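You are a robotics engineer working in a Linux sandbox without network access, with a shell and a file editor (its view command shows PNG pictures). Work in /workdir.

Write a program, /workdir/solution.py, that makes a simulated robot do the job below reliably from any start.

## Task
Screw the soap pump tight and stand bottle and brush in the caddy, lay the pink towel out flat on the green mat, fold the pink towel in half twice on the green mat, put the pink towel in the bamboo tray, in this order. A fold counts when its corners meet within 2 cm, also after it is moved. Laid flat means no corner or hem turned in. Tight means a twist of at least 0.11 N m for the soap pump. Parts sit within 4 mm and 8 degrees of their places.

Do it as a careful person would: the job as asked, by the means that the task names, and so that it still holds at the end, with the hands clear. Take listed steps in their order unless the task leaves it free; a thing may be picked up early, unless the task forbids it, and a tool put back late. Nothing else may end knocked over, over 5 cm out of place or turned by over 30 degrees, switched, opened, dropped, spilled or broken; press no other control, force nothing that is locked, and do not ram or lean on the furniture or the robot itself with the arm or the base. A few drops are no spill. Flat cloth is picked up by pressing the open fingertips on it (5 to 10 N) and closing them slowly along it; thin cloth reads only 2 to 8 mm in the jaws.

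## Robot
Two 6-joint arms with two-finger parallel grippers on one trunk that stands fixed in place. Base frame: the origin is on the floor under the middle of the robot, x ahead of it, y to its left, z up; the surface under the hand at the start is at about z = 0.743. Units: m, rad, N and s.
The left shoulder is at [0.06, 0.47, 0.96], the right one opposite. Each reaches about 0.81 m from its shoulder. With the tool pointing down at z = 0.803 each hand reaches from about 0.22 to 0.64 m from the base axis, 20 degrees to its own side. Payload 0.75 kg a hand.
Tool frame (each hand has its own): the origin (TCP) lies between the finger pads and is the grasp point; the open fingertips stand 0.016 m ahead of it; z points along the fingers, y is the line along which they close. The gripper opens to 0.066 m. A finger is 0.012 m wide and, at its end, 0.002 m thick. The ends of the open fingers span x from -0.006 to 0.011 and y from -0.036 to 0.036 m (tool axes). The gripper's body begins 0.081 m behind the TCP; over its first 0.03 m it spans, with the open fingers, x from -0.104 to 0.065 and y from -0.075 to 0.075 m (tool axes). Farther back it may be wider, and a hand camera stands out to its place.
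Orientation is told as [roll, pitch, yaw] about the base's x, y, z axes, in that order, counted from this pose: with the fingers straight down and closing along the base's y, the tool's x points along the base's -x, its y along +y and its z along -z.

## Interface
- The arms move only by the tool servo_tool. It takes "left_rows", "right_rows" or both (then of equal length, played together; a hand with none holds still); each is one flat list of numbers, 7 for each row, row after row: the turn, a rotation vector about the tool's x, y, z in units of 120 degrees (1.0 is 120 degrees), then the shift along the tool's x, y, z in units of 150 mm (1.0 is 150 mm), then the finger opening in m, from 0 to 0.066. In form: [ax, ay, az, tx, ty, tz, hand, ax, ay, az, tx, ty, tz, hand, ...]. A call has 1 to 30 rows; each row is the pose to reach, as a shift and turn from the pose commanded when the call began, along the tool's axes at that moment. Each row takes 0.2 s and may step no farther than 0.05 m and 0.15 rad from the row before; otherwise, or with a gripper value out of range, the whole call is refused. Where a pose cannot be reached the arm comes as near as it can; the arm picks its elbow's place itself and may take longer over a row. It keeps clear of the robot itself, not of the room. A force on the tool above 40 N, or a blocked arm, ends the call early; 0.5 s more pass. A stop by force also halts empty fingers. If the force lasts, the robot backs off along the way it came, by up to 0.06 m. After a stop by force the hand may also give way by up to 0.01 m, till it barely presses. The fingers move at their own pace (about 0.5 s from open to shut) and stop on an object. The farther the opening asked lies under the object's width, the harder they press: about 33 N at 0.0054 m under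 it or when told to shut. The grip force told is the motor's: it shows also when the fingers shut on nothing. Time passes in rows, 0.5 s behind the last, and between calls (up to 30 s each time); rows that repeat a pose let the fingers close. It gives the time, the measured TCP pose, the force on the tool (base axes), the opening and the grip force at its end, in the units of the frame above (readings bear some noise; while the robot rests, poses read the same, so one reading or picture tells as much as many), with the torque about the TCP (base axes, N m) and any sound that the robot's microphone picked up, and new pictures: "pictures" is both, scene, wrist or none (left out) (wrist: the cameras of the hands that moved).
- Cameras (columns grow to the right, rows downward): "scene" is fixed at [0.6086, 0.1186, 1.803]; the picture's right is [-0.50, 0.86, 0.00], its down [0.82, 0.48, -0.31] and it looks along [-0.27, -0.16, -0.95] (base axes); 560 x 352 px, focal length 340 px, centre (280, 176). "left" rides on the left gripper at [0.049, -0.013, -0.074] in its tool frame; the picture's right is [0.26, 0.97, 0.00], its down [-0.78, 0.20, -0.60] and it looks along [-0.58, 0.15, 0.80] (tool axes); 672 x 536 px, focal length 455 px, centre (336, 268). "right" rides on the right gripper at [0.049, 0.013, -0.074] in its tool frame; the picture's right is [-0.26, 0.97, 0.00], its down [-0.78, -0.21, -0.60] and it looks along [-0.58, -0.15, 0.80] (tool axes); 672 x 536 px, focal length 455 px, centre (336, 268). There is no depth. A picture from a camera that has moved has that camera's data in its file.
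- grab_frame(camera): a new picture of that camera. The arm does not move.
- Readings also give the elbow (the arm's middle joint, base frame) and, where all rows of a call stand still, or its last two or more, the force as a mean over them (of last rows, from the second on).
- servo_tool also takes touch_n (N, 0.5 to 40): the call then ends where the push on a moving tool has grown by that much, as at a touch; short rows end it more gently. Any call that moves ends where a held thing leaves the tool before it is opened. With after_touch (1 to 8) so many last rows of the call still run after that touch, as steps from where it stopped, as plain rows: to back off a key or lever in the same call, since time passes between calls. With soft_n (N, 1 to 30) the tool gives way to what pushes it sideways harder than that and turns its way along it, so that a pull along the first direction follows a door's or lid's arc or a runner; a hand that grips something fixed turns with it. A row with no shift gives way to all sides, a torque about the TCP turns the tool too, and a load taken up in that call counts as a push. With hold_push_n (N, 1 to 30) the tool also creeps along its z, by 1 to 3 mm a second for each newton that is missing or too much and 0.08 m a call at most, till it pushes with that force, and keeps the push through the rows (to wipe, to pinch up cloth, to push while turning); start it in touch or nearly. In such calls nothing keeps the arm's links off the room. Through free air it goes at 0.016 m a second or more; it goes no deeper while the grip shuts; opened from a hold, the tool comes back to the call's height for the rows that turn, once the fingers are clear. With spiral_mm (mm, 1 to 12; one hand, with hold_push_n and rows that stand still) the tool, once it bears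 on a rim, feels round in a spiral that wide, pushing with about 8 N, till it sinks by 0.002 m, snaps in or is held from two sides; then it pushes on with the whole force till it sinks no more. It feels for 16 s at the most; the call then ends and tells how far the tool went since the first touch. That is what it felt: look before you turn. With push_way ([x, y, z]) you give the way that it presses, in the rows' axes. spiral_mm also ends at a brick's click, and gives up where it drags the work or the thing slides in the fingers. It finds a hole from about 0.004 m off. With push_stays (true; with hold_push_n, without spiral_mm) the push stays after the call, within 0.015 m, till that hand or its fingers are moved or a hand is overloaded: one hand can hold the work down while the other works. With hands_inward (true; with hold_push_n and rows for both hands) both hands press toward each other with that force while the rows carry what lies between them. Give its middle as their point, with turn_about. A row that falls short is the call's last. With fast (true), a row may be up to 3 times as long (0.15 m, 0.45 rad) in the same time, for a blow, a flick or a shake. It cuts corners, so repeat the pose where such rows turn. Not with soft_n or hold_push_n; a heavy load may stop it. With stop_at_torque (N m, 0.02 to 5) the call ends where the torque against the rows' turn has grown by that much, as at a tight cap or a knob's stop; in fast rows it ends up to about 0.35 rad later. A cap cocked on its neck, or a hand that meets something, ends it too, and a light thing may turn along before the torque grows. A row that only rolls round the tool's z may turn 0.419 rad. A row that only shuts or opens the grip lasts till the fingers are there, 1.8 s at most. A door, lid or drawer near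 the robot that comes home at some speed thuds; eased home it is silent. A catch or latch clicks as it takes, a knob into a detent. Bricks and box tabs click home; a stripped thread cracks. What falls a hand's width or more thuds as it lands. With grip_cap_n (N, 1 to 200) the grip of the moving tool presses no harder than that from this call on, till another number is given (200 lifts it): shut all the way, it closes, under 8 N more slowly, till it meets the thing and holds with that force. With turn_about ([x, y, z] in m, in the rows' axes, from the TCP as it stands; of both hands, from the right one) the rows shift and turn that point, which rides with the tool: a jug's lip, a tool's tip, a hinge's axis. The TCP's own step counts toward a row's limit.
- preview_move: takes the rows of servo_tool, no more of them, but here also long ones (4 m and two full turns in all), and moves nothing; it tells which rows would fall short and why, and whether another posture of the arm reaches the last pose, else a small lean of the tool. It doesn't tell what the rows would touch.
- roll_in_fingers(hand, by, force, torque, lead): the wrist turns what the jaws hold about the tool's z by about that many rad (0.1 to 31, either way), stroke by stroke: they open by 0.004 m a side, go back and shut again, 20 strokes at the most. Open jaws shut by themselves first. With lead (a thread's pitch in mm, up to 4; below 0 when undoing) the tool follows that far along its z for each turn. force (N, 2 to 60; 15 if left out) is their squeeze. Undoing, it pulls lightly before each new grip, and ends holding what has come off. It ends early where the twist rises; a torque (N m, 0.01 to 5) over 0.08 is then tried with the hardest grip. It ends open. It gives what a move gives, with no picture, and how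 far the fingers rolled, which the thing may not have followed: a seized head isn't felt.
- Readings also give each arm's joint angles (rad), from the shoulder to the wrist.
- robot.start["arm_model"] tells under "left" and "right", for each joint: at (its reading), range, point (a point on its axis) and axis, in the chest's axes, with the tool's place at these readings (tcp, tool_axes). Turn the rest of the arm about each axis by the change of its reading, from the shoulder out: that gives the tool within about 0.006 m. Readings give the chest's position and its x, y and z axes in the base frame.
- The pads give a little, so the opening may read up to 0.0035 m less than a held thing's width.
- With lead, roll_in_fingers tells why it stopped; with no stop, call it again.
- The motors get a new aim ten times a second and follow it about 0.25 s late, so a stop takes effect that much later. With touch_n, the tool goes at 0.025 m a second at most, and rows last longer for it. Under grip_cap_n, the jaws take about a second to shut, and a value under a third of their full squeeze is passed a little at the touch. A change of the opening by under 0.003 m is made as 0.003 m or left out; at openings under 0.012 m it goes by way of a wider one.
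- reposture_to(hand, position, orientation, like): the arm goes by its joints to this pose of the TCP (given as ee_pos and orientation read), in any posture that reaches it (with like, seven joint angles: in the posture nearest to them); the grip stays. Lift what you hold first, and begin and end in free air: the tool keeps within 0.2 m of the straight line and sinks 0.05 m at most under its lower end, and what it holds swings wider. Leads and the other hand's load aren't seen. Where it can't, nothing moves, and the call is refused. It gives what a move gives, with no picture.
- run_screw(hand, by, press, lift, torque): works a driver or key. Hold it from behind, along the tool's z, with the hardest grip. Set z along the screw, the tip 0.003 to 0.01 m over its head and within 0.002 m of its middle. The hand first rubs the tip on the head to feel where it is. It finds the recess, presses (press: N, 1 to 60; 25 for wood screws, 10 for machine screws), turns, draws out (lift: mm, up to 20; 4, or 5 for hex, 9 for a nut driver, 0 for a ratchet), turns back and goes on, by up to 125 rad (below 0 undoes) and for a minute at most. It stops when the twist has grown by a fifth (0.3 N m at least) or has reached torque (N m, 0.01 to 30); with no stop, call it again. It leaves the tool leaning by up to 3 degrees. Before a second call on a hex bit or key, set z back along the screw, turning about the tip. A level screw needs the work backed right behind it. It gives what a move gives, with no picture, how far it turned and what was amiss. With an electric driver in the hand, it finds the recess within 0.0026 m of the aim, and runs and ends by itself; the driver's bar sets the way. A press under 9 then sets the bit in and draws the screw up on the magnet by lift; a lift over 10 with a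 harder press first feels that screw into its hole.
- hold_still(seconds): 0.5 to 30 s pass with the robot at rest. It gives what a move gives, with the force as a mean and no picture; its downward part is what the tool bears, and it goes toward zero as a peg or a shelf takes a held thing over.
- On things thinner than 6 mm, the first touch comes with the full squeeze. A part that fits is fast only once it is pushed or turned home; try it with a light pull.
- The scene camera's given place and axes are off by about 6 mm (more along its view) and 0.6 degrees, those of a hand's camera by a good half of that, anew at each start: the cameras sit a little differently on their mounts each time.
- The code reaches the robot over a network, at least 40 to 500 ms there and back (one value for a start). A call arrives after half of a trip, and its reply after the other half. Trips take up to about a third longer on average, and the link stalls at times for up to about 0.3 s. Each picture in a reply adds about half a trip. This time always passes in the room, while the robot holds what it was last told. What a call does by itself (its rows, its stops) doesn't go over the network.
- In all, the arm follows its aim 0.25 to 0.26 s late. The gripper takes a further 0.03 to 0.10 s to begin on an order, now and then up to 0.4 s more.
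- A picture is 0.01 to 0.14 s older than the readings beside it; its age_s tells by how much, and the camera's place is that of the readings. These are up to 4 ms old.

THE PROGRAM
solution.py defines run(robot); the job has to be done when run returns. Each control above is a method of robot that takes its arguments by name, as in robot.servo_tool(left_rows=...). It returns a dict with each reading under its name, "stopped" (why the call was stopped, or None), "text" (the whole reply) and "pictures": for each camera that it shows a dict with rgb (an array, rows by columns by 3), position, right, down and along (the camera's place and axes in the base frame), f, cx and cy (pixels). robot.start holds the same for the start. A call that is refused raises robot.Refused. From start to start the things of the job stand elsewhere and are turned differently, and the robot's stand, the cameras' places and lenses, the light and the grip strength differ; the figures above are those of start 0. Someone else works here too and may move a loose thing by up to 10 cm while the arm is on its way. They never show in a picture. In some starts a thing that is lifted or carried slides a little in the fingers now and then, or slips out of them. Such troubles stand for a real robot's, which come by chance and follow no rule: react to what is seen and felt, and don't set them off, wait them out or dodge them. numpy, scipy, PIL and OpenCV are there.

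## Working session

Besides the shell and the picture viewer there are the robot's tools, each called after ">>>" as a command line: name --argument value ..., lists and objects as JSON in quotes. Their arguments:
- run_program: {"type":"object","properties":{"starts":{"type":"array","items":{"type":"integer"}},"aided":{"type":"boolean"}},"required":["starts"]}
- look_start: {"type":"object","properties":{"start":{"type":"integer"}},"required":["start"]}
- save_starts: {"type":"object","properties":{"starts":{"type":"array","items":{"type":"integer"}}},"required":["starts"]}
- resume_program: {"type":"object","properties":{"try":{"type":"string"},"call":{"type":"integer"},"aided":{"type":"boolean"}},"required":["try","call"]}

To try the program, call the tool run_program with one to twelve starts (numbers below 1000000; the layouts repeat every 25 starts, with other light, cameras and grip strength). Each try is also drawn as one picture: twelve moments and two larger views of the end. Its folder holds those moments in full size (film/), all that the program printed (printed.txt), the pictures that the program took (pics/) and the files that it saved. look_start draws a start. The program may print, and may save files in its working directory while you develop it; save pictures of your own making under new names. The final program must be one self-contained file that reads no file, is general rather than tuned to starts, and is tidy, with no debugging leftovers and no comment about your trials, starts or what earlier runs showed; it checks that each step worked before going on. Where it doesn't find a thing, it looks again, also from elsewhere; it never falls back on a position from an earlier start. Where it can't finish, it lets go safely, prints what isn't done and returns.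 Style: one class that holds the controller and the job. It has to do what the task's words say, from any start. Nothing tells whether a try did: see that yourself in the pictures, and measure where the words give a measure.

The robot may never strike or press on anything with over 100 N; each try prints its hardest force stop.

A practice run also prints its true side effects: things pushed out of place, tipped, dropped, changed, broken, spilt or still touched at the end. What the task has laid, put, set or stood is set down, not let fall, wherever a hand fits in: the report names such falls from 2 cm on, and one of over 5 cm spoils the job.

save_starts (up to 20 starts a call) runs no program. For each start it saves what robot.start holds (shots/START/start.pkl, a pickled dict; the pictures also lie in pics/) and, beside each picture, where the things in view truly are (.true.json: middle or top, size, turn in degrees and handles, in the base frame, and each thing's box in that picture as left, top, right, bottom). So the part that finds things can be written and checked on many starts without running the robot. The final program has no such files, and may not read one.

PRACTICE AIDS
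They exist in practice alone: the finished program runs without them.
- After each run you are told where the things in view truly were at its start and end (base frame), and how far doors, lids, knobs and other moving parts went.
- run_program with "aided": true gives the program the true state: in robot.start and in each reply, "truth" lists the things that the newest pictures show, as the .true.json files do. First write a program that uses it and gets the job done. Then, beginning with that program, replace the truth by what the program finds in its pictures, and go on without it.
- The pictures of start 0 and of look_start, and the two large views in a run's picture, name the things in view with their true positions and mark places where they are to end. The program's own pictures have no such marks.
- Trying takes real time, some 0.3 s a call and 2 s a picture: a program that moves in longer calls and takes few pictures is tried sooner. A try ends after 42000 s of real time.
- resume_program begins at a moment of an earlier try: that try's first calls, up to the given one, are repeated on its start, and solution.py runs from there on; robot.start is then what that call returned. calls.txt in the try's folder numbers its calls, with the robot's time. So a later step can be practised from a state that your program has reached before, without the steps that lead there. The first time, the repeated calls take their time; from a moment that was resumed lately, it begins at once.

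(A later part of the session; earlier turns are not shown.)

>>> run_program --starts '[0,1,2,3,4,5,6,7,8,9,10,11]' --aided true

```text
start 0: the program ran to its end; ended at 40 s after 18 calls; force stops 0; side effects: guest towel is still touched; picture: runs/013_start0/film.png
truly, at the start (base frame, m): stone caddy middle [0.323, 0.336, 0.757], turned -95.0 degrees; soap bottle middle [0.481, 0.389, 0.794], turned 145.0 degrees; nail brush middle [0.439, 0.316, 0.773], turned -94.0 degrees; soap pump middle [0.336, 0.429, 0.753], turned 58.0 degrees; pink towel middle [0.608, -0.288, 0.766], its own corners [[0.627, -0.371, 0.743], [0.671, -0.278, 0.743], [0.59, -0.146, 0.743], [0.65, -0.344, 0.805]], 20% lying open; green mat top [0.38, -0.005, 0.743], turned -90.0 degrees; towel tray top [0.37, -0.395, 0.746], turned -90.0 degrees; bamboo tray middle [0.37, -0.395, 0.751], turned -90.0 degrees
truly, at the end (base frame, m): stone caddy middle [0.323, 0.336, 0.757], turned -95.0 degrees; soap bottle middle [0.481, 0.389, 0.794], turned 145.0 degrees; nail brush middle [0.439, 0.316, 0.773], turned -94.0 degrees; soap pump middle [0.336, 0.429, 0.753], turned 58.0 degrees; pink towel middle [0.363, -0.201, 0.852], its own corners [[0.35, -0.04, 0.746], [0.416, -0.141, 0.766], [0.377, -0.201, 0.937], [0.421, -0.206, 0.829]], 19% lying open; green mat top [0.38, -0.005, 0.743], turned -90.0 degrees; towel tray top [0.37, -0.395, 0.746], turned -90.0 degrees; bamboo tray middle [0.37, -0.395, 0.751], turned -90.0 degrees
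[  7.8 r  18] mat [ 0.3758 -0.0059  0.0008] scene [-4.1  1.4 -2.   2.9  5.6 -2.8] (array([-14.3,  -8.7,   4. ,  42.4,  22. ,  15.5]), array([ 47. , -12.4, -75. ])) (array([ -9. , -10.4,   8.6,  19.4,  21.5,  11.2]), array([ 48.2,  14.5, -76. ]))
[ 17.5 r  68] press [1.6]
[ 22.2 r 137] width [np.float64(9.0)]
[ 31.0 r 237] length 0.41300629109701004
[ 31.0 r 244] TOWEL [[316, -52, 979], [423, -97, 1159], [351, -27, 1385], [423, -81, 1270]] 0.1 1.417 tips [[260, 236, 1019], [346, -73, 1398]] [66.0, 8.5]
[ 39.5 r 329] corner left [356.7 -40.7   0. ] [-0.1241 -0.9923 -0.    ]
[ 39.5 r 329] FAIL the left hand cannot reach [ 0.357 -0.065  0.777]

start 1: the program ran to its end; ended at 155 s after 82 calls; force stops 0; side effects: guest towel is still touched; picture: runs/013_start1/film.png
truly, at the start (base frame, m): stone caddy middle [0.296, 0.326, 0.757], turned -91.0 degrees; soap bottle middle [0.643, 0.304, 0.794], turned 84.0 degrees; nail brush middle [0.384, 0.435, 0.773], turned -124.0 degrees; soap pump middle [0.527, 0.312, 0.753], turned -164.0 degrees; pink towel middle [0.669, -0.269, 0.766], its own corners [[0.662, -0.347, 0.743], [0.741, -0.283, 0.743], [0.706, -0.124, 0.743], [0.702, -0.325, 0.813]], 20% lying open; green mat top [0.38, -0.005, 0.743], turned -90.0 degrees; towel tray top [0.37, -0.395, 0.746], turned -90.0 degrees; bamboo tray middle [0.37, -0.395, 0.751], turned -90.0 degrees
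truly, at the end (base frame, m): stone caddy middle [0.296, 0.326, 0.757], turned -91.0 degrees; soap bottle middle [0.643, 0.304, 0.794], turned 84.0 degrees; nail brush middle [0.384, 0.435, 0.773], turned -124.0 degrees; soap pump middle [0.527, 0.312, 0.753], turned -164.0 degrees; pink towel middle [0.37, 0.012, 0.897], its own corners [[0.374, 0.035, 1.058], [0.36, 0.047, 0.999], [0.308, -0.039, 0.751], [0.304, -0.033, 0.747]], 12% lying open; green mat top [0.38, -0.005, 0.743], turned -90.0 degrees; towel tray top [0.37, -0.395, 0.746], turned -90.0 degrees; bamboo tray middle [0.37, -0.395, 0.751], turned -90.0 degrees
[  6.5 r  16] mat [ 0.3787 -0.0032  0.0053] scene [ 1.9 -1.6  3.5 -3.4 -0.9  5.2] (array([-11.9,  -5.7,   4.2,  13.3,  12.2, -52.5]), array([ 42.4, -11.2, -70.5])) (array([ -0.6,  -2.2,  -3.3,  17.9,   4.8, -57.2]), array([ 46.4,  14.6, -71.6]))
[ 14.0 r  50] press [2.6]
[ 18.1 r  90] width [np.float64(0.0)]
[ 25.1 r 132] press [3.4]
[ 29.2 r 193] width [np.float64(13.0)]
[ 37.6 r 319] length 0.3195836986480025
[ 37.6 r 322] TOWEL [[403, -71, 1067], [322, -50, 1117], [366, 5, 1376], [396, -103, 1301]] 0.11 1.422 tips [[260, 244, 1018], [350, -70, 1388]] [66.0, 12.5]
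[ 44.4 r 409] corner left [354. -30.   0.] [ 0.3699 -0.9291 -0.    ]
[ 48.2 r 452] press [4.]
[ 52.7 r 505] width [np.float64(2.2)]
[ 61.6 r 574] length 0.4217979312668624
[ 61.6 r 576] TOWEL [[408, 94, 1293], [384, 137, 1334], [311, 44, 974], [357, 100, 968]] 0.11 1.423 tips [[347, 80, 1404], [265, -240, 1015]] [2.2, 65.8]
[ 68.0 r 613] corner right [381.3 -90.    0. ] [ 0.1147  0.9934 -0.    ]
[ 71.3 r 633] press [1.1]
[ 75.3 r 669] width [np.float64(7.7)]
[ 84.8 r 748] length 0.38461567547954933
[ 84.8 r 750] TOWEL [[349, -69, 1002], [317, -69, 1031], [379, -74, 1344], [389, -68, 1339]] 0.1 1.421 tips [[261, 243, 1014], [349, -72, 1399]] [65.8, 7.5]
[ 91.4 r 816] corner left [388. 104.   0.] [-0.3938 -0.9192 -0.    ]
[ 94.9 r 841] press [-1.1]
[ 98.9 r 893] width [np.float64(8.1)]
[107.6 r 996] length 0.3890825188738214
[107.6 r 999] TOWEL [[316, 55, 1359], [289, 60, 1352], [280, 35, 1005], [381, 75, 1017]] 0.09 1.41 tips [[347, 73, 1397], [267, -241, 1022]] [7.7, 65.6]
[114.6 r1064] corner right [429.3 -85.3   0. ] [-0.6399  0.7684 -0.    ]
[118.7 r1100] press [0.4]
[122.4 r1140] right 12 at [414.4 -61.  767.1] err [3.3 2.4 6.1] F [-3.0, -3.0, 1.8] w 5.7 stopped in row 9 (right hand): the held thing left the tool; the commanded pose is now the measured one
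[123.4 r1153] width [np.float64(3.5)]
[131.8 r1241] length 0.4399279060502014
[131.8 r1243] TOWEL [[399, -69, 943], [334, -80, 978], [373, -79, 1300], [440, -73, 1232]] 0.11 1.389 tips [[263, 241, 1022], [353, -64, 1388]] [65.6, 3.3]
[138.2 r1307] corner left [406.  60.   0.] [-0.0828 -0.9966 -0.    ]
[141.6 r1340] press [-0.5]
[151.4 r1473] width [np.float64(6.4)]
[155.1 r1517] FAIL the towel's corners were not found

start 2: the program ran to its end; ended at 39 s after 18 calls; force stops 0; side effects: guest towel is still touched; picture: runs/013_start2/film.png
truly, at the start (base frame, m): stone caddy middle [0.318, 0.327, 0.757], turned -92.0 degrees; soap bottle middle [0.471, 0.311, 0.794], turned -99.0 degrees; nail brush middle [0.373, 0.416, 0.773], turned 129.0 degrees; soap pump middle [0.564, 0.314, 0.753], turned -39.0 degrees; pink towel middle [0.623, -0.268, 0.765], its own corners [[0.632, -0.345, 0.743], [0.689, -0.262, 0.743], [0.626, -0.123, 0.743], [0.663, -0.326, 0.806]], 21% lying open; green mat top [0.38, -0.005, 0.743], turned -90.0 degrees; towel tray top [0.37, -0.395, 0.746], turned -90.0 degrees; bamboo tray middle [0.37, -0.395, 0.751], turned -90.0 degrees
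truly, at the end (base frame, m): stone caddy middle [0.318, 0.327, 0.757], turned -92.0 degrees; soap bottle middle [0.471, 0.311, 0.794], turned -99.0 degrees; nail brush middle [0.373, 0.416, 0.773], turned 129.0 degrees; soap pump middle [0.564, 0.314, 0.753], turned -39.0 degrees; pink towel middle [0.335, -0.217, 0.859], its own corners [[0.34, -0.094, 0.746], [0.363, -0.218, 0.746], [0.367, -0.206, 0.92], [0.392, -0.245, 0.819]], 20% lying open; green mat top [0.38, -0.005, 0.743], turned -90.0 degrees; bamboo tray middle [0.37, -0.395, 0.751], turned -90.0 degrees
[  7.9 r  19] mat [ 0.3841 -0.0026  0.0112] scene [ 1.8 -2.6  2.  -5.5 -2.8  5.9] (array([-25.2,  -2.9,  -1.1,  38. ,  10.8, -58.5]), array([ 44.6, -13.8, -71.4])) (array([ -4.6,  -2. ,   1.1,  27.6, -43.4, -42.7]), array([ 54. ,  12.7, -78.1]))
[ 16.9 r  59] press [2.]
[ 22.0 r 135] width [np.float64(9.5)]
[ 30.6 r 266] length 0.4133831791553273
[ 30.6 r 274] TOWEL [[306, -62, 977], [432, -100, 1152], [366, -14, 1362], [424, -83, 1247]] 0.1 1.409 tips [[259, 240, 1023], [346, -69, 1389]] [66.1, 9.1]
[ 38.2 r 370] corner left [273.3 -88.7   0. ] [ 0.5549 -0.8319 -0.    ]
[ 38.2 r 370] FAIL the left hand cannot reach [ 0.284 -0.111  0.802]

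start 3: the program ran to its end; ended at 105 s after 61 calls; force stops 0; side effects: guest towel is still touched; picture: runs/013_start3/film.png
truly, at the start (base frame, m): stone caddy middle [0.351, 0.332, 0.757], turned -110.0 degrees; soap bottle middle [0.636, 0.335, 0.794], turned -66.0 degrees; nail brush middle [0.465, 0.317, 0.773], turned 95.0 degrees; soap pump middle [0.538, 0.422, 0.753], turned -82.0 degrees; pink towel middle [0.644, -0.282, 0.765], its own corners [[0.685, -0.366, 0.743], [0.707, -0.257, 0.743], [0.628, -0.142, 0.743], [0.687, -0.354, 0.796]], 21% lying open; green mat top [0.43, -0.005, 0.743], turned -90.0 degrees; towel tray top [0.42, -0.395, 0.746], turned -90.0 degrees; bamboo tray middle [0.42, -0.395, 0.751], turned -90.0 degrees
truly, at the end (base frame, m): stone caddy middle [0.351, 0.332, 0.757], turned -110.0 degrees; soap bottle middle [0.636, 0.335, 0.794], turned -66.0 degrees; nail brush middle [0.465, 0.317, 0.773], turned 95.0 degrees; soap pump middle [0.538, 0.422, 0.753], turned -82.0 degrees; pink towel middle [0.444, -0.031, 0.747], its own corners [[0.278, 0.179, 0.746], [0.57, 0.175, 0.757], [0.606, -0.23, 0.746], [0.328, -0.253, 0.752]], 96% lying open; green mat top [0.43, -0.005, 0.743], turned -90.0 degrees; towel tray top [0.421, -0.395, 0.746], turned -90.0 degrees; bamboo tray middle [0.421, -0.395, 0.751], turned -90.0 degrees
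[  6.5 r  16] mat [ 0.4278 -0.0035 -0.0007] scene [-0.1 -1.6 -0.7 -3.8 -0.3 -1.5] (array([  7.3,  -5. ,   7. , -31. ,   7.8, -33.6]), array([ 47.9, -13.6, -72.6])) (array([ -7.4,  -5.4,   2.4,  30.2,   4.1, -12.7]), array([ 45.1,  13.3, -70.5]))
[ 14.0 r  53] press [1.8]
[ 18.0 r 106] width [np.float64(7.9)]
[ 26.0 r 195] length 0.4468414611533057
[ 26.0 r 198] TOWEL [[365, -112, 928], [438, -51, 1026], [367, -23, 1375], [426, -42, 1237]] 0.09 1.412 tips [[262, 239, 1019], [349, -68, 1392]] [66.0, 7.6]
[ 32.1 r 254] corner left [382.  -26.7   0. ] [-0.4948 -0.869  -0.    ]
[ 36.1 r 284] press [-1.8]
[ 45.4 r 388] width [np.float64(4.6)]
[ 54.2 r 464] length 0.5124989528379431
[ 54.2 r 466] TOWEL [[351, 99, 1401], [414, 94, 1164], [349, -24, 911], [388, 4, 1020]] 0.1 1.405 tips [[349, 70, 1398], [264, -241, 1023]] [4.5, 66.0]
[ 60.5 r 514] corner right [332. -64.   0.] [ 0.1957  0.9807 -0.    ]
[ 64.0 r 540] press [-0.8]
[ 68.2 r 580] width [np.float64(12.5)]
[ 71.4 r 607] TOWEL [[316, 189, 1020], [264, 15, 790], [298, -305, 1032], [292, -173, 792]] 0.2 1.032 tips [[303, 174, 994], [303, -280, 1007]] [4.4, 12.6]
[ 74.5 r 633] TOWEL [[553, 195, 793], [362, 24, 746], [535, -296, 792], [377, -161, 752]] 0.53 0.793 tips [[547, 178, 766], [548, -283, 763]] [4.5, 11.8]
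[ 80.1 r 680] flap [358.7  20.7   0. ] [ 0.9313 -0.3642 -0.    ]
[ 84.1 r 711] press [0.8]
[ 88.3 r 762] width [np.float64(4.2)]
[ 91.9 r 800] TOWEL [[238, 191, 778], [266, 157, 1024], [263, -228, 1049], [241, -241, 792]] 0.16 1.049 tips [[263, 155, 1023], [267, -206, 1020]] [3.9, 12.3]
[ 95.5 r 830] TOWEL [[278, 179, 746], [534, 157, 760], [525, -222, 786], [328, -252, 752]] 0.83 0.786 tips [[532, 155, 758], [535, -203, 757]] [3.9, 12.5]
[ 99.2 r 859] TOWEL [[278, 179, 746], [571, 176, 761], [604, -231, 746], [328, -253, 752]] 0.96 0.762 tips [[554, 179, 886], [553, -225, 883]] [50.0, 50.4]
[ 99.2 r 861] state flat time 99.2
[ 99.2 r 861] TOWEL [[278, 179, 746], [571, 176, 761], [604, -231, 746], [328, -253, 752]] 0.96 0.762 tips [[554, 179, 886], [553, -225, 883]] [50.0, 50.4]
[104.8 r 879] press [0.5 1.8]
[104.8 r 879] FAIL the left hand cannot reach [0.562 0.13  0.759]

start 4: the program ran to its end; ended at 106 s after 63 calls; force stops 0; side effects: guest towel is still touched; picture: runs/013_start4/film.png
truly, at the start (base frame, m): stone caddy middle [0.452, 0.424, 0.757], turned -177.0 degrees; soap bottle middle [0.387, 0.31, 0.794], turned -93.0 degrees; nail brush middle [0.651, 0.266, 0.773], turned -64.0 degrees; soap pump middle [0.63, 0.415, 0.753], turned -33.0 degrees; pink towel middle [0.634, -0.274, 0.769], its own corners [[0.618, -0.348, 0.742], [0.701, -0.291, 0.743], [0.667, -0.14, 0.743], [0.673, -0.276, 0.807]], 18% lying open; green mat top [0.43, -0.005, 0.743], turned -90.0 degrees; towel tray top [0.42, -0.395, 0.746], turned -90.0 degrees; teal t-shirt middle [0.487, 0.72, 0.742], its own corners (two of the hem, then the upper outer ends) [[0.255, 0.553, 0.742], [0.255, 0.886, 0.742], [0.601, 0.972, 0.743], [0.601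, 0.467, 0.743]], the middle of its top edge [0.689, 0.72, 0.742], 100% lying open; bamboo tray middle [0.42, -0.395, 0.751], turned -90.0 degrees
truly, at the end (base frame, m): stone caddy middle [0.452, 0.424, 0.757], turned -177.0 degrees; soap bottle middle [0.387, 0.31, 0.794], turned -93.0 degrees; nail brush middle [0.651, 0.266, 0.773], turned -64.0 degrees; soap pump middle [0.63, 0.415, 0.753], turned -33.0 degrees; pink towel middle [0.453, 0.016, 0.758], its own corners [[0.287, 0.203, 0.752], [0.521, 0.171, 0.769], [0.492, -0.228, 0.767], [0.388, 0.003, 0.765]], 40% lying open; green mat top [0.43, -0.005, 0.743], turned -90.0 degrees; towel tray top [0.42, -0.395, 0.746], turned -90.0 degrees; bamboo tray middle [0.42, -0.395, 0.751], turned -90.0 degrees
[  5.9 r  14] mat [ 0.4301 -0.0111 -0.0075] scene [-2.1 -2.   1.6 -3.8  3.7 -0. ] (array([ -9.4,  -3.5,  -0.6,  55.5, -18.5,  27. ]), array([ 50.8, -12.7, -78.3])) (array([  1. ,   5. ,  -8.6, -46.2,  45.5, -75.2]), array([ 45.2,  15.6, -75.6]))
[ 13.0 r  48] press [-1.2]
[ 17.8 r 112] width [np.float64(9.4)]
[ 26.4 r 203] length 0.388648226913346
[ 26.4 r 205] TOWEL [[384, -77, 989], [314, 5, 1148], [375, -15, 1410], [358, -151, 1290]] 0.1 1.43 tips [[259, 231, 1022], [352, -69, 1397]] [66.0, 9.2]
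[ 32.7 r 276] corner left [342.   -8.7   0. ] [ 0.4634 -0.8862 -0.    ]
[ 39.0 r 354] press [3.7]
[ 42.9 r 408] width [np.float64(4.4)]
[ 51.4 r 479] length 0.5119680297784411
[ 51.4 r 480] TOWEL [[345, 69, 1373], [388, 74, 1125], [372, 11, 897], [276, 136, 1013]] 0.08 1.395 tips [[351, 72, 1393], [265, -239, 1018]] [3.9, 66.0]
[ 57.1 r 518] corner right [394.7 -62.7   0. ] [-0.344  0.939 -0.   ]
[ 61.2 r 541] press [2.3]
[ 65.2 r 569] width [np.float64(4.4)]
[ 68.3 r 598] TOWEL [[288, 170, 979], [312, 47, 746], [306, -287, 986], [231, -173, 778]] 0.26 1.005 tips [[304, 158, 994], [307, -279, 997]] [3.9, 4.4]
[ 71.2 r 620] TOWEL [[535, 163, 755], [318, 49, 750], [537, -278, 750], [310, -156, 747]] 0.54 0.777 tips [[555, 155, 768], [547, -277, 761]] [3.7, 4.4]
[ 78.4 r 687] flap [319.3  42.7   0. ] [ 0.9743 -0.2252 -0.    ]
[ 82.1 r 719] press [2.8]
[ 86.0 r 758] width [np.float64(4.8)]
[ 89.6 r 796] TOWEL [[292, 191, 767], [269, 159, 1023], [256, -225, 1012], [244, -7, 886]] 0.14 1.036 tips [[272, 154, 1021], [268, -216, 1023]] [4.6, 4.4]
[ 93.1 r 830] TOWEL [[287, 203, 752], [537, 159, 762], [524, -212, 751], [391, 4, 764]] 0.43 0.775 tips [[539, 153, 760], [538, -213, 761]] [3.9, 4.4]
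[ 96.7 r 851] TOWEL [[287, 203, 752], [539, 171, 776], [534, -225, 746], [389, 3, 764]] 0.43 0.776 tips [[558, 166, 890], [554, -230, 888]] [50.1, 50.1]
[ 96.7 r 853] state flat time 96.7
[ 96.7 r 854] TOWEL [[287, 203, 752], [539, 171, 776], [534, -225, 746], [389, 3, 764]] 0.43 0.776 tips [[558, 166, 890], [554, -230, 888]] [50.1, 50.1]
[102.5 r 876] press [3.8 2.3]
[106.4 r 919] width [np.float64(4.4), np.float64(4.8)]
[106.4 r 919] fold1 1 True
[106.4 r 919] FAIL the right hand cannot reach [ 0.627 -0.208  0.82 ]

start 5: the program ran to its end; ended at 145 s after 94 calls; force stops 2, the hardest at 42 N; side effects: guest towel is still touched; picture: runs/013_start5/film.png
truly, at the start (base frame, m): stone caddy middle [0.284, 0.33, 0.757], turned -97.0 degrees; soap bottle middle [0.413, 0.376, 0.794], turned -164.0 degrees; nail brush middle [0.353, 0.48, 0.773], turned -92.0 degrees; soap pump middle [0.51, 0.29, 0.753], turned 64.0 degrees; pink towel middle [0.632, -0.25, 0.767], its own corners [[0.628, -0.329, 0.743], [0.698, -0.251, 0.743], [0.63, -0.104, 0.744], [0.694, -0.275, 0.799]], 20% lying open; green mat top [0.38, -0.005, 0.743], turned -90.0 degrees; towel tray top [0.37, -0.395, 0.746], turned -90.0 degrees; bamboo tray middle [0.37, -0.395, 0.751], turned -90.0 degrees
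truly, at the end (base frame, m): stone caddy middle [0.284, 0.33, 0.757], turned -97.0 degrees; soap bottle middle [0.413, 0.376, 0.794], turned -164.0 degrees; nail brush middle [0.353, 0.48, 0.773], turned -92.0 degrees; soap pump middle [0.51, 0.29, 0.753], turned 64.0 degrees; pink towel middle [0.324, -0.019, 0.756], its own corners [[0.243, 0.11, 0.746], [0.237, 0.106, 0.75], [0.242, 0.02, 0.746], [0.347, -0.103, 0.773]], 33% lying open; green mat top [0.38, -0.005, 0.743], turned -90.0 degrees; towel tray top [0.37, -0.396, 0.746], turned -90.0 degrees
[ 0.9887 -0.1497 -0.    ]
[ 91.0 r 811] press [2.5]
[ 92.1 r 822] left 12 at [302.7  22.7 763.8] err [-29.9   3.8   2.9] F [1.1, -4.5, 2.3] w 37.6 stopped in row 3 (left hand): the force on the tool passed its limit at 42 N (the readings are from after the stop); the commanded pose is now the measured one
[ 93.1 r 832] width [np.float64(4.2)]
[ 96.7 r 867] TOWEL [[179, 193, 767], [221, 155, 1028], [198, -233, 1042], [228, -230, 776]] 0.21 1.042 tips [[216, 158, 1030], [213, -210, 1026]] [4.2, 4.6]
[100.1 r 905] TOWEL [[235, 188, 746], [490, 155, 766], [461, -220, 780], [273, -247, 747]] 0.83 0.79 tips [[483, 159, 767], [484, -207, 764]] [4.2, 4.6]
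[103.8 r 935] TOWEL [[235, 188, 746], [517, 151, 753], [567, -229, 746], [273, -247, 747]] 0.96 0.766 tips [[505, 170, 886], [502, -222, 881]] [50.6, 50.2]
[103.8 r 937] state flat time 103.8
[103.8 r 938] TOWEL [[235, 188, 746], [517, 151, 753], [567, -229, 746], [273, -247, 747]] 0.96 0.766 tips [[505, 170, 886], [502, -222, 881]] [50.6, 50.2]
[107.6 r 953] press [ 4.6 -0.9]
[111.6 r 988] width [np.float64(4.6), np.float64(4.8)]
[111.6 r 988] fold1 2 True
[114.0 r1011] TOWEL [[238, 184, 746], [349, 166, 796], [366, -210, 813], [285, -248, 747]] 0.5 0.827 tips [[323, 147, 811], [361, -205, 809]] [4.6, 5.3]
[116.2 r1027] TOWEL [[238, 184, 746], [311, 171, 769], [325, -209, 775], [285, -248, 747]] 0.47 0.79 tips [[282, 150, 773], [321, -204, 771]] [4.6, 4.0]
[119.6 r1053] TOWEL [[238, 184, 746], [318, 183, 767], [331, -236, 766], [285, -248, 747]] 0.48 0.773 tips [[267, 172, 881], [305, -232, 882]] [49.9, 49.9]
[119.6 r1055] state fold1 time 119.6
[119.6 r1055] TOWEL [[238, 184, 746], [318, 183, 767], [331, -236, 766], [285, -248, 747]] 0.48 0.773 tips [[267, 172, 881], [305, -232, 882]] [49.9, 49.9]
[128.7 r1072] press [2.9]
[130.6 r1078] right 12 at [ 375.9 -241.5  765.3] err [  4.4 -18.2   7.8] F [-0.6, -1.0, 3.6] w 21.1 stopped in row 7 (right hand): the force on the tool passed its limit at 42 N (the readings are from after the stop); the commanded pose is now the measured one
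[131.6 r1085] width [np.float64(4.0)]
[131.6 r1085] fold2 0.7 True
[140.6 r1150] TOWEL [[243, 109, 746], [237, 106, 750], [328, -281, 882], [403, -263, 784]] 0.39 0.951 tips [[261, 214, 936], [372, -225, 948]] [66.0, 2.6]
[144.6 r1183] TOWEL [[243, 110, 746], [237, 106, 750], [242, 20, 746], [347, -103, 773]] 0.33 0.784 tips [[262, 213, 939], [303, 60, 781]] [66.0, 2.6]
[144.6 r1186] FAIL the right hand cannot reach [0.304 0.083 0.799]

start 6: the program ran to its end; ended at 60 s after 35 calls; force stops 0; side effects: guest towel is still touched; picture: runs/013_start6/film.png
truly, at the start (base frame, m): stone caddy middle [0.283, 0.34, 0.757], turned -65.0 degrees; soap bottle middle [0.561, 0.325, 0.794], turned -143.0 degrees; nail brush middle [0.466, 0.305, 0.773], turned 9.0 degrees; soap pump middle [0.465, 0.382, 0.753], turned -140.0 degrees; pink towel middle [0.605, -0.322, 0.765], its own corners [[0.577, -0.397, 0.743], [0.674, -0.341, 0.743], [0.676, -0.194, 0.743], [0.582, -0.399, 0.8]], 20% lying open; green mat top [0.38, -0.005, 0.743], turned -90.0 degrees; towel tray top [0.37, -0.395, 0.746], turned -90.0 degrees; bamboo tray middle [0.37, -0.395, 0.751], turned -90.0 degrees
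truly, at the end (base frame, m): stone caddy middle [0.283, 0.34, 0.757], turned -65.0 degrees; soap bottle middle [0.561, 0.325, 0.794], turned -143.0 degrees; nail brush middle [0.466, 0.305, 0.773], turned 9.0 degrees; soap pump middle [0.465, 0.382, 0.753], turned -140.0 degrees; pink towel middle [0.363, -0.175, 0.786], its own corners [[0.382, -0.014, 0.746], [0.348, -0.014, 0.751], [0.374, -0.156, 0.796], [0.379, -0.164, 0.746]], 22% lying open; green mat top [0.38, -0.005, 0.743], turned -90.0 degrees; towel tray top [0.37, -0.395, 0.746], turned -90.0 degrees; bamboo tray middle [0.37, -0.395, 0.751], turned -90.0 degrees
[ 29.7 r  84] mat [ 0.3827 -0.0064 -0.0078] scene [ 0.4  0.5  9.2  1.4  2.9 -2. ] (array([ 11.2,  -5.4,   1.9, -17.1, -24.9,  23.1]), array([ 49.6, -14.1, -72. ])) (array([-17.6,  -8.8,   9.1,  31.4,  -7.7, -27.7]), array([ 46.2,  11.1, -70.1]))
[ 37.5 r 119] press [2.5]
[ 41.4 r 178] width [np.float64(13.3)]
[ 50.0 r 268] length 0.2794420746897779
[ 50.0 r 270] TOWEL [[362, -62, 1107], [384, -7, 1143], [343, -3, 1398], [437, -40, 1250]] 0.08 1.443 tips [[261, 238, 1025], [349, -70, 1394]] [65.9, 12.2]
[ 57.2 r 349] corner left [384.  -18.7   0. ] [-0.383  -0.9237 -0.    ]
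[ 60.2 r 376] FAIL the left hand cannot reach [ 0.378 -0.042  0.757]

start 7: the program ran to its end; ended at 229 s after 127 calls; force stops 1, the hardest at 40 N; side effects: none; picture: runs/013_start7/film.png
truly, at the start (base frame, m): stone caddy middle [0.318, 0.373, 0.757], turned -94.0 degrees; soap bottle middle [0.557, 0.359, 0.794], turned -137.0 degrees; nail brush middle [0.5, 0.467, 0.773], turned -123.0 degrees; soap pump middle [0.278, 0.465, 0.753], turned -59.0 degrees; pink towel middle [0.621, -0.244, 0.769], its own corners [[0.607, -0.316, 0.743], [0.688, -0.258, 0.743], [0.65, -0.104, 0.743], [0.645, -0.299, 0.805]], 19% lying open; green mat top [0.38, 0.045, 0.743], turned -90.0 degrees; towel tray top [0.37, -0.345, 0.746], turned -90.0 degrees; bamboo tray middle [0.37, -0.345, 0.751], turned -90.0 degrees
truly, at the end (base frame, m): stone caddy middle [0.318, 0.373, 0.757], turned -94.0 degrees; soap bottle middle [0.557, 0.359, 0.794], turned -137.0 degrees; nail brush middle [0.5, 0.467, 0.773], turned -123.0 degrees; soap pump middle [0.278, 0.465, 0.753], turned -59.0 degrees; pink towel middle [0.353, -0.029, 0.753], its own corners [[0.259, 0.192, 0.746], [0.458, 0.145, 0.746], [0.275, -0.084, 0.772], [0.289, -0.238, 0.743]], 52% lying open; green mat top [0.38, 0.045, 0.743], turned -90.0 degrees; towel tray top [0.37, -0.346, 0.746], turned -90.0 degrees; bamboo tray middle [0.37, -0.346, 0.751], turned -90.0 degrees
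6, 769], [321, -111, 746]] 0.54 0.787 tips [[494, 225, 761], [492, -235, 762]] [5.2, 4.4]
[148.8 r1198] flap [302.7  71.3   0. ] [ 0.9859 -0.1674 -0.    ]
[153.3 r1243] press [2.]
[157.7 r1301] width [np.float64(4.1)]
[161.8 r1362] TOWEL [[217, 244, 777], [215, 203, 1021], [212, -169, 1027], [229, -185, 800]] 0.12 1.046 tips [[214, 204, 1022], [209, -156, 1022]] [4.4, 4.4]
[165.8 r1415] TOWEL [[230, 233, 746], [486, 201, 759], [476, -169, 757], [282, -199, 746]] 0.83 0.775 tips [[482, 203, 763], [478, -157, 752]] [4.4, 4.4]
[171.0 r1476] TOWEL [[244, 218, 746], [455, 195, 752], [489, -191, 761], [296, -211, 746]] 0.77 0.784 tips [[504, 224, 883], [505, -178, 887]] [50.3, 50.0]
[171.0 r1481] state flat time 171.0
[171.0 r1483] TOWEL [[244, 218, 746], [455, 195, 752], [489, -191, 761], [296, -211, 746]] 0.77 0.784 tips [[504, 224, 883], [505, -178, 887]] [50.3, 50.0]
[176.8 r1511] press [4.9 7. ]
[181.2 r1572] width [np.float64(4.4), np.float64(3.7)]
[181.2 r1572] fold1 1 True
[183.3 r1610] TOWEL [[243, 218, 746], [343, 210, 814], [470, -190, 746], [294, -212, 746]] 0.56 0.814 tips [[338, 199, 806], [387, -194, 803]] [4.4, 3.7]
[186.1 r1625] TOWEL [[243, 217, 746], [300, 210, 777], [450, -189, 746], [294, -212, 746]] 0.49 0.778 tips [[297, 199, 769], [348, -195, 770]] [4.4, 3.7]
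[190.9 r1660] TOWEL [[243, 217, 746], [382, 238, 746], [452, -191, 746], [294, -212, 746]] 0.55 0.77 tips [[277, 205, 885], [327, -200, 886]] [50.3, 50.0]
[190.9 r1663] state fold1 time 190.9
[190.9 r1665] TOWEL [[243, 217, 746], [382, 238, 746], [452, -191, 746], [294, -212, 746]] 0.55 0.77 tips [[277, 205, 885], [327, -200, 886]] [50.3, 50.0]
[203.7 r1692] press [-1.9]
[205.8 r1705] right 12 at [ 439.8 -203.8  759.9] err [  3.3 -35.4   3.7] F [1.9, -1.1, 6.0] w 29.2 stopped in row 7 (right hand): the force on the tool passed its limit at 40 N (the readings are from after the stop); the commanded pose is now the measured one
[207.0 r1716] width [np.float64(2.6)]
[207.0 r1716] fold2 0.2 True
[214.2 r1769] TOWEL [[259, 192, 746], [458, 145, 746], [457, -198, 961], [289, -238, 743]] 0.56 0.961 tips [[258, 261, 938], [442, -200, 947]] [65.9, 2.2]
[218.2 r1795] TOWEL [[259, 192, 746], [458, 145, 746], [341, -75, 796], [289, -238, 743]] 0.52 0.797 tips [[258, 261, 937], [326, -75, 784]] [65.9, 2.2]
[228.2 r1830] TOWEL [[259, 192, 746], [458, 145, 746], [275, -84, 772], [289, -238, 743]] 0.52 0.788 tips [[257, 261, 936], [276, -580, 1076]] [65.9, 50.3]
[228.2 r1832] state fold2 time 228.2

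start 8: the program ran to its end; ended at 129 s after 75 calls; force stops 0; side effects: none; picture: runs/013_start8/film.png
truly, at the start (base frame, m): stone caddy middle [0.291, 0.32, 0.757], turned -91.0 degrees; soap bottle middle [0.432, 0.364, 0.794], turned 60.0 degrees; nail brush middle [0.235, 0.408, 0.773], turned -165.0 degrees; soap pump middle [0.649, 0.261, 0.753], turned 78.0 degrees; pink towel middle [0.618, -0.275, 0.768], its own corners [[0.625, -0.35, 0.743], [0.683, -0.265, 0.743], [0.605, -0.134, 0.743], [0.667, -0.306, 0.811]], 18% lying open; green mat top [0.38, -0.005, 0.743], turned -90.0 degrees; towel tray top [0.37, -0.395, 0.746], turned -90.0 degrees
truly, at the end (base frame, m): stone caddy middle [0.291, 0.32, 0.757], turned -91.0 degrees; soap bottle middle [0.432, 0.364, 0.794], turned 60.0 degrees; soap pump middle [0.649, 0.261, 0.753], turned 78.0 degrees; pink towel middle [0.387, 0.12, 0.756], its own corners [[0.541, 0.142, 0.747], [0.369, 0.108, 0.746], [0.4, 0.047, 0.759], [0.517, 0.192, 0.761]], 36% lying open; green mat top [0.38, -0.005, 0.743], turned -90.0 degrees; towel tray top [0.37, -0.395, 0.746], turned -90.0 degrees; bamboo tray middle [0.37, -0.395, 0.751], turned -90.0 degrees
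 -0.0037  0.0039] scene [-0.5  1.7  0.5  2.6  0.9 -1.9] (array([-9.7,  0. , -9.2, 14.3, 40.6, 35.9]), array([ 45.6, -14.4, -71.6])) (array([ 14.4,  -1.2,  -0.1, -27.7,  -2. , -18.4]), array([ 50.2,  13.3, -73.7]))
[ 41.0 r 134] press [2.6]
[ 45.3 r 205] width [np.float64(17.8)]
[ 53.9 r 333] length 0.4082411141468152
[ 53.9 r 338] TOWEL [[319, -61, 985], [359, -100, 1138], [369, -1, 1376], [360, -51, 1301]] 0.1 1.423 tips [[264, 241, 1020], [347, -69, 1389]] [65.9, 15.9]
[ 61.0 r 431] corner left [282.  -37.3   0. ] [ 0.484  -0.8751 -0.    ]
[ 66.1 r 490] press [0.3]
[ 70.3 r 551] width [np.float64(7.8)]
[ 79.7 r 647] length 0.46195167591834796
[ 79.7 r 651] TOWEL [[403, 111, 1382], [427, 78, 1232], [354, 6, 945], [272, 81, 991]] 0.09 1.395 tips [[350, 73, 1386], [265, -237, 1018]] [7.8, 65.9]
[ 86.4 r 706] corner right [394.7 -58.7   0. ] [-0.5276  0.8495 -0.    ]
[ 90.7 r 740] press [3.2]
[ 95.0 r 783] width [np.float64(4.4)]
[ 98.4 r 818] TOWEL [[297, 200, 967], [289, 89, 837], [257, -288, 985], [238, -179, 772]] 0.19 1.011 tips [[252, 164, 991], [260, -272, 1000]] [7.4, 4.4]
[101.6 r 847] TOWEL [[492, 202, 746], [373, 102, 749], [493, -277, 745], [259, -165, 749]] 0.59 0.78 tips [[497, 164, 761], [504, -266, 764]] [7.4, 4.1]
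[107.7 r 892] flap [ 259.3 -168.     0. ] [ 0.9378  0.347  -0.    ]
[112.6 r 927] press [0.3]
[116.8 r 962] width [np.float64(5.9)]
[120.0 r 990] left 13 at [ 300.4   85.4 1051. ] err [ 80.8 -72.1  11.5] F [4.0, -6.3, 4.6] w 5.9 stopped in row 10 (right hand): the held thing left the tool; the commanded pose is now the measured one
[120.0 r 990] right 13 at [ 324.1 -180.7 1048.7] err [101.7  26.5   9.2] F [0.6, -1.0, -0.5] w 0.0 stopped in row 10 (right hand): the held thing left the tool; the commanded pose is now the measured one
[120.0 r 992] TOWEL [[544, 144, 754], [369, 107, 747], [364, -20, 799], [300, 90, 1041]] 0.27 1.052 tips [[299, 87, 1034], [321, -182, 1032]] [5.9, 0.0]
[123.5 r1024] TOWEL [[545, 150, 747], [370, 108, 746], [401, 48, 759], [479, 178, 766]] 0.36 0.789 tips [[477, 179, 759], [481, -212, 749]] [4.8, 0.0]
[128.0 r1063] TOWEL [[541, 142, 747], [369, 108, 746], [400, 47, 759], [517, 192, 761]] 0.36 0.786 tips [[501, 182, 879], [507, -223, 884]] [50.3, 50.3]
[128.0 r1067] state flat time 128.0
[128.0 r1068] TOWEL [[541, 142, 747], [369, 108, 746], [400, 47, 759], [517, 192, 761]] 0.36 0.786 tips [[501, 182, 879], [507, -223, 884]] [50.3, 50.3]
[128.0 r1068] FAIL the right hand cannot reach [0.537 0.146 0.743]

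start 9: the program ran to its end; ended at 206 s after 111 calls; force stops 3, the hardest at 53 N; side effects: guest towel is still touched; picture: runs/013_start9/film.png
truly, at the start (base frame, m): stone caddy middle [0.294, 0.362, 0.757], turned -110.0 degrees; soap bottle middle [0.428, 0.371, 0.794], turned -100.0 degrees; nail brush middle [0.642, 0.382, 0.773], turned -155.0 degrees; soap pump middle [0.524, 0.304, 0.753], turned 122.0 degrees; pink towel middle [0.593, -0.274, 0.765], its own corners [[0.622, -0.346, 0.743], [0.662, -0.252, 0.743], [0.585, -0.125, 0.743], [0.643, -0.32, 0.799]], 21% lying open; green mat top [0.38, -0.005, 0.743], turned -90.0 degrees; towel tray top [0.37, -0.395, 0.746], turned -90.0 degrees; bamboo tray middle [0.37, -0.395, 0.751], turned -90.0 degrees
truly, at the end (base frame, m): stone caddy middle [0.294, 0.362, 0.757], turned -110.0 degrees; soap bottle middle [0.428, 0.371, 0.794], turned -100.0 degrees; nail brush middle [0.642, 0.382, 0.773], turned -155.0 degrees; soap pump middle [0.524, 0.304, 0.753], turned 122.0 degrees; pink towel middle [0.306, 0.012, 0.756], its own corners [[0.242, 0.156, 0.746], [0.225, 0.128, 0.754], [0.217, 0.093, 0.76], [0.303, -0.088, 0.777]], 32% lying open; green mat top [0.38, -0.005, 0.743], turned -90.0 degrees; towel tray top [0.37, -0.395, 0.746], turned -90.0 degrees
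753], [475, -230, 777], [275, -232, 749]] 0.84 0.781 tips [[482, 162, 762], [490, -207, 761]] [3.7, 4.4]
[146.8 r1151] TOWEL [[230, 198, 746], [527, 193, 751], [568, -211, 747], [276, -232, 749]] 0.95 0.764 tips [[503, 175, 889], [506, -221, 886]] [49.5, 50.2]
[146.8 r1155] state flat time 146.8
[146.8 r1157] TOWEL [[230, 198, 746], [527, 193, 751], [568, -211, 747], [276, -232, 749]] 0.95 0.764 tips [[503, 175, 889], [506, -221, 886]] [49.5, 50.2]
[154.6 r1176] press [1.2 0.8]
[159.2 r1216] width [np.float64(4.4), np.float64(4.4)]
[159.2 r1216] fold1 0 True
[162.5 r1267] TOWEL [[232, 198, 746], [304, 152, 817], [351, -185, 805], [281, -236, 749]] 0.51 0.821 tips [[301, 150, 803], [346, -183, 800]] [4.4, 4.4]
[165.8 r1287] TOWEL [[232, 198, 746], [265, 152, 783], [314, -184, 774], [281, -236, 749]] 0.47 0.79 tips [[262, 150, 768], [308, -184, 769]] [4.4, 4.4]
[171.0 r1350] TOWEL [[232, 198, 746], [215, 174, 754], [245, -210, 752], [281, -236, 748]] 0.5 0.767 tips [[262, 169, 888], [310, -204, 888]] [49.7, 49.7]
[171.0 r1355] state fold1 time 171.0
[171.0 r1357] TOWEL [[232, 198, 746], [215, 174, 754], [245, -210, 752], [281, -236, 748]] 0.5 0.767 tips [[262, 169, 888], [310, -204, 888]] [49.7, 49.7]
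[183.8 r1386] right 3 at [ 328. -231.  775.] err [1.5 1.  7. ] F [-0.5, -0.9, 4.4] w 53.5 stopped in row 3 (right hand): the force on the tool passed its limit at 40 N (the readings are from after the stop); the commanded pose is now the measured one
[183.8 r1386] press [-5.]
[185.4 r1390] right 2 at [ 329.  -231.4  775. ] err [ 2.5  0.6 12. ] F [-0.2, -4.1, 8.1] w 53.0 stopped in row 2 (right hand): the force on the tool passed its limit at 45 N (the readings are from after the stop); the commanded pose is now the measured one
[185.4 r1390] press [-5.]
[186.8 r1394] right 2 at [ 330.5 -231.   775.1] err [ 4.   1.  17.1] F [-0.6, -2.3, 7.2] w 53.2 stopped in row 2 (right hand): the force on the tool passed its limit at 53 N (the readings are from after the stop); the commanded pose is now the measured one
[186.8 r1394] press [-5.]
[191.9 r1448] width [np.float64(2.6)]
[191.9 r1448] fold2 0.7 True
[199.9 r1538] TOWEL [[242, 156, 746], [225, 128, 754], [250, -203, 936], [328, -257, 777]] 0.4 0.959 tips [[272, 215, 936], [327, -203, 951]] [65.8, 2.4]
[205.1 r1585] TOWEL [[242, 156, 746], [225, 128, 754], [217, 93, 760], [303, -88, 777]] 0.32 0.797 tips [[270, 215, 935], [288, 98, 787]] [65.8, 2.4]
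[205.1 r1592] FAIL the right hand cannot reach [0.296 0.115 0.8  ]

start 10: the program ran to its end; ended at 105 s after 49 calls; force stops 0; side effects: guest towel is still touched; picture: runs/013_start10/film.png
truly, at the start (base frame, m): stone caddy middle [0.296, 0.337, 0.757], turned -92.0 degrees; soap bottle middle [0.631, 0.277, 0.794], turned -26.0 degrees; nail brush middle [0.258, 0.416, 0.773], turned -39.0 degrees; soap pump middle [0.398, 0.43, 0.753], turned -7.0 degrees; pink towel middle [0.569, -0.306, 0.768], its own corners [[0.572, -0.383, 0.743], [0.639, -0.308, 0.743], [0.582, -0.166, 0.743], [0.482, -0.275, 0.816]], 19% lying open; green mat top [0.38, -0.005, 0.743], turned -90.0 degrees; towel tray top [0.37, -0.395, 0.746], turned -90.0 degrees; bamboo tray middle [0.37, -0.395, 0.751], turned -90.0 degrees
truly, at the end (base frame, m): stone caddy middle [0.296, 0.337, 0.757], turned -92.0 degrees; soap bottle middle [0.631, 0.277, 0.794], turned -26.0 degrees; nail brush middle [0.258, 0.416, 0.773], turned -39.0 degrees; soap pump middle [0.398, 0.43, 0.753], turned -7.0 degrees; pink towel middle [0.421, 0.136, 0.824], its own corners [[0.393, 0.323, 0.794], [0.365, 0.235, 1.033], [0.355, 0.078, 0.746], [0.449, -0.007, 0.744]], 27% lying open; green mat top [0.38, -0.005, 0.743], turned -90.0 degrees; towel tray top [0.37, -0.395, 0.746], turned -90.0 degrees; bamboo tray middle [0.37, -0.395, 0.751], turned -90.0 degrees
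[ 36.8 r 103] mat [ 0.3747 -0.0032 -0.0018] scene [ 1.2 -0.6  1.1 -2.3 -2.6 -7.2] (array([ 13.6,   2.5,  -2.2, -42.3,  33.7,  40.3]), array([ 50.2, -16.4, -79.2])) (array([-2.7, -3.2,  5.3, 10.8, 20.5,  7.5]), array([ 46.8,  18.3, -70.8]))
[ 46.5 r 149] press [2.]
[ 51.1 r 230] width [np.float64(16.0)]
[ 61.5 r 364] length 0.2721041949381202
[ 61.5 r 370] TOWEL [[380, -59, 1117], [386, 2, 1150], [292, -16, 1392], [295, -80, 1294]] 0.1 1.454 tips [[266, 232, 1020], [348, -72, 1393]] [66.0, 15.0]
[ 70.5 r 475] corner left [384.  20.   0.] [-0.3771 -0.9262 -0.    ]
[ 75.7 r 537] press [1.9]
[ 80.5 r 590] width [np.float64(4.0)]
[ 91.2 r 680] length 0.4558158048692029
[ 91.2 r 684] TOWEL [[402, 101, 1176], [338, 88, 1385], [279, 59, 1008], [416, 90, 910]] 0.1 1.414 tips [[347, 82, 1400], [269, -241, 1021]] [3.5, 66.0]
[ 99.2 r 736] corner right [454. -50.   0.] [-0.2022  0.9793 -0.    ]
[104.7 r 779] press [5.8]
[104.7 r 779] FAIL the right hand cannot reach [0.447 0.001 0.764]

start 11: the program ran to its end; ended at 76 s after 43 calls; force stops 0; side effects: none; picture: runs/013_start11/film.png
truly, at the start (base frame, m): stone caddy middle [0.281, 0.33, 0.757], turned -104.0 degrees; soap bottle middle [0.437, 0.315, 0.794], turned 53.0 degrees; nail brush middle [0.52, 0.417, 0.773], turned 18.0 degrees; soap pump middle [0.413, 0.43, 0.761], turned -62.0 degrees; pink towel middle [0.642, -0.252, 0.767], its own corners [[0.628, -0.326, 0.743], [0.708, -0.266, 0.743], [0.676, -0.115, 0.743], [0.691, -0.308, 0.796]], 19% lying open; green mat top [0.38, -0.005, 0.743], turned -90.0 degrees; towel tray top [0.37, -0.395, 0.746], turned -90.0 degrees
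truly, at the end (base frame, m): stone caddy middle [0.281, 0.33, 0.757], turned -104.0 degrees; soap bottle middle [0.437, 0.315, 0.794], turned 53.0 degrees; nail brush middle [0.52, 0.417, 0.773], turned 18.0 degrees; soap pump middle [0.413, 0.43, 0.761], turned -62.0 degrees; pink towel middle [0.364, -0.18, 0.767], its own corners [[0.356, 0.018, 0.746], [0.404, -0.142, 0.772], [0.39, -0.128, 0.788], [0.405, -0.228, 0.746]], 27% lying open; green mat top [0.38, -0.005, 0.743], turned -90.0 degrees; towel tray top [0.37, -0.395, 0.746], turned -90.0 degrees; bamboo tray middle [0.37, -0.395, 0.751], turned -90.0 degrees
[ 30.6 r  87] mat [ 0.3774 -0.0059  0.0027] scene [-2.6 -1.5 -0.1 -2.6  3.9 -2. ] (array([-6.2, -3. ,  0.8, 15.7,  9.5, -4.8]), array([ 52.1, -12. , -78.4])) (array([ 14.5,  -2.8,   3.1, -43.8,   1.2,   6.8]), array([ 49.5,  10.6, -73.6]))
[ 38.8 r 126] press [3.9]
[ 42.9 r 197] width [np.float64(14.4)]
[ 51.1 r 324] length 0.28921270265648746
[ 51.1 r 328] TOWEL [[401, -97, 1100], [379, -1, 1121], [319, -22, 1352], [426, -47, 1322]] 0.09 1.441 tips [[262, 231, 1021], [352, -71, 1389]] [66.0, 13.6]
[ 58.4 r 418] corner left [329.3   2.7   0. ] [ 0.4695 -0.8829 -0.    ]
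[ 62.1 r 455] press [2.5]
[ 66.1 r 506] width [np.float64(6.9)]
[ 68.8 r 537] left 6 at [ 369.3   48.1 1074.4] err [-1.3 -0.9  7.6] F [2.6, -5.0, 4.1] w 0.0 stopped in row 7 (left hand): the held thing left the tool; the commanded pose is now the measured one
[ 75.9 r 561] FAIL the towel slipped from the fingers
```

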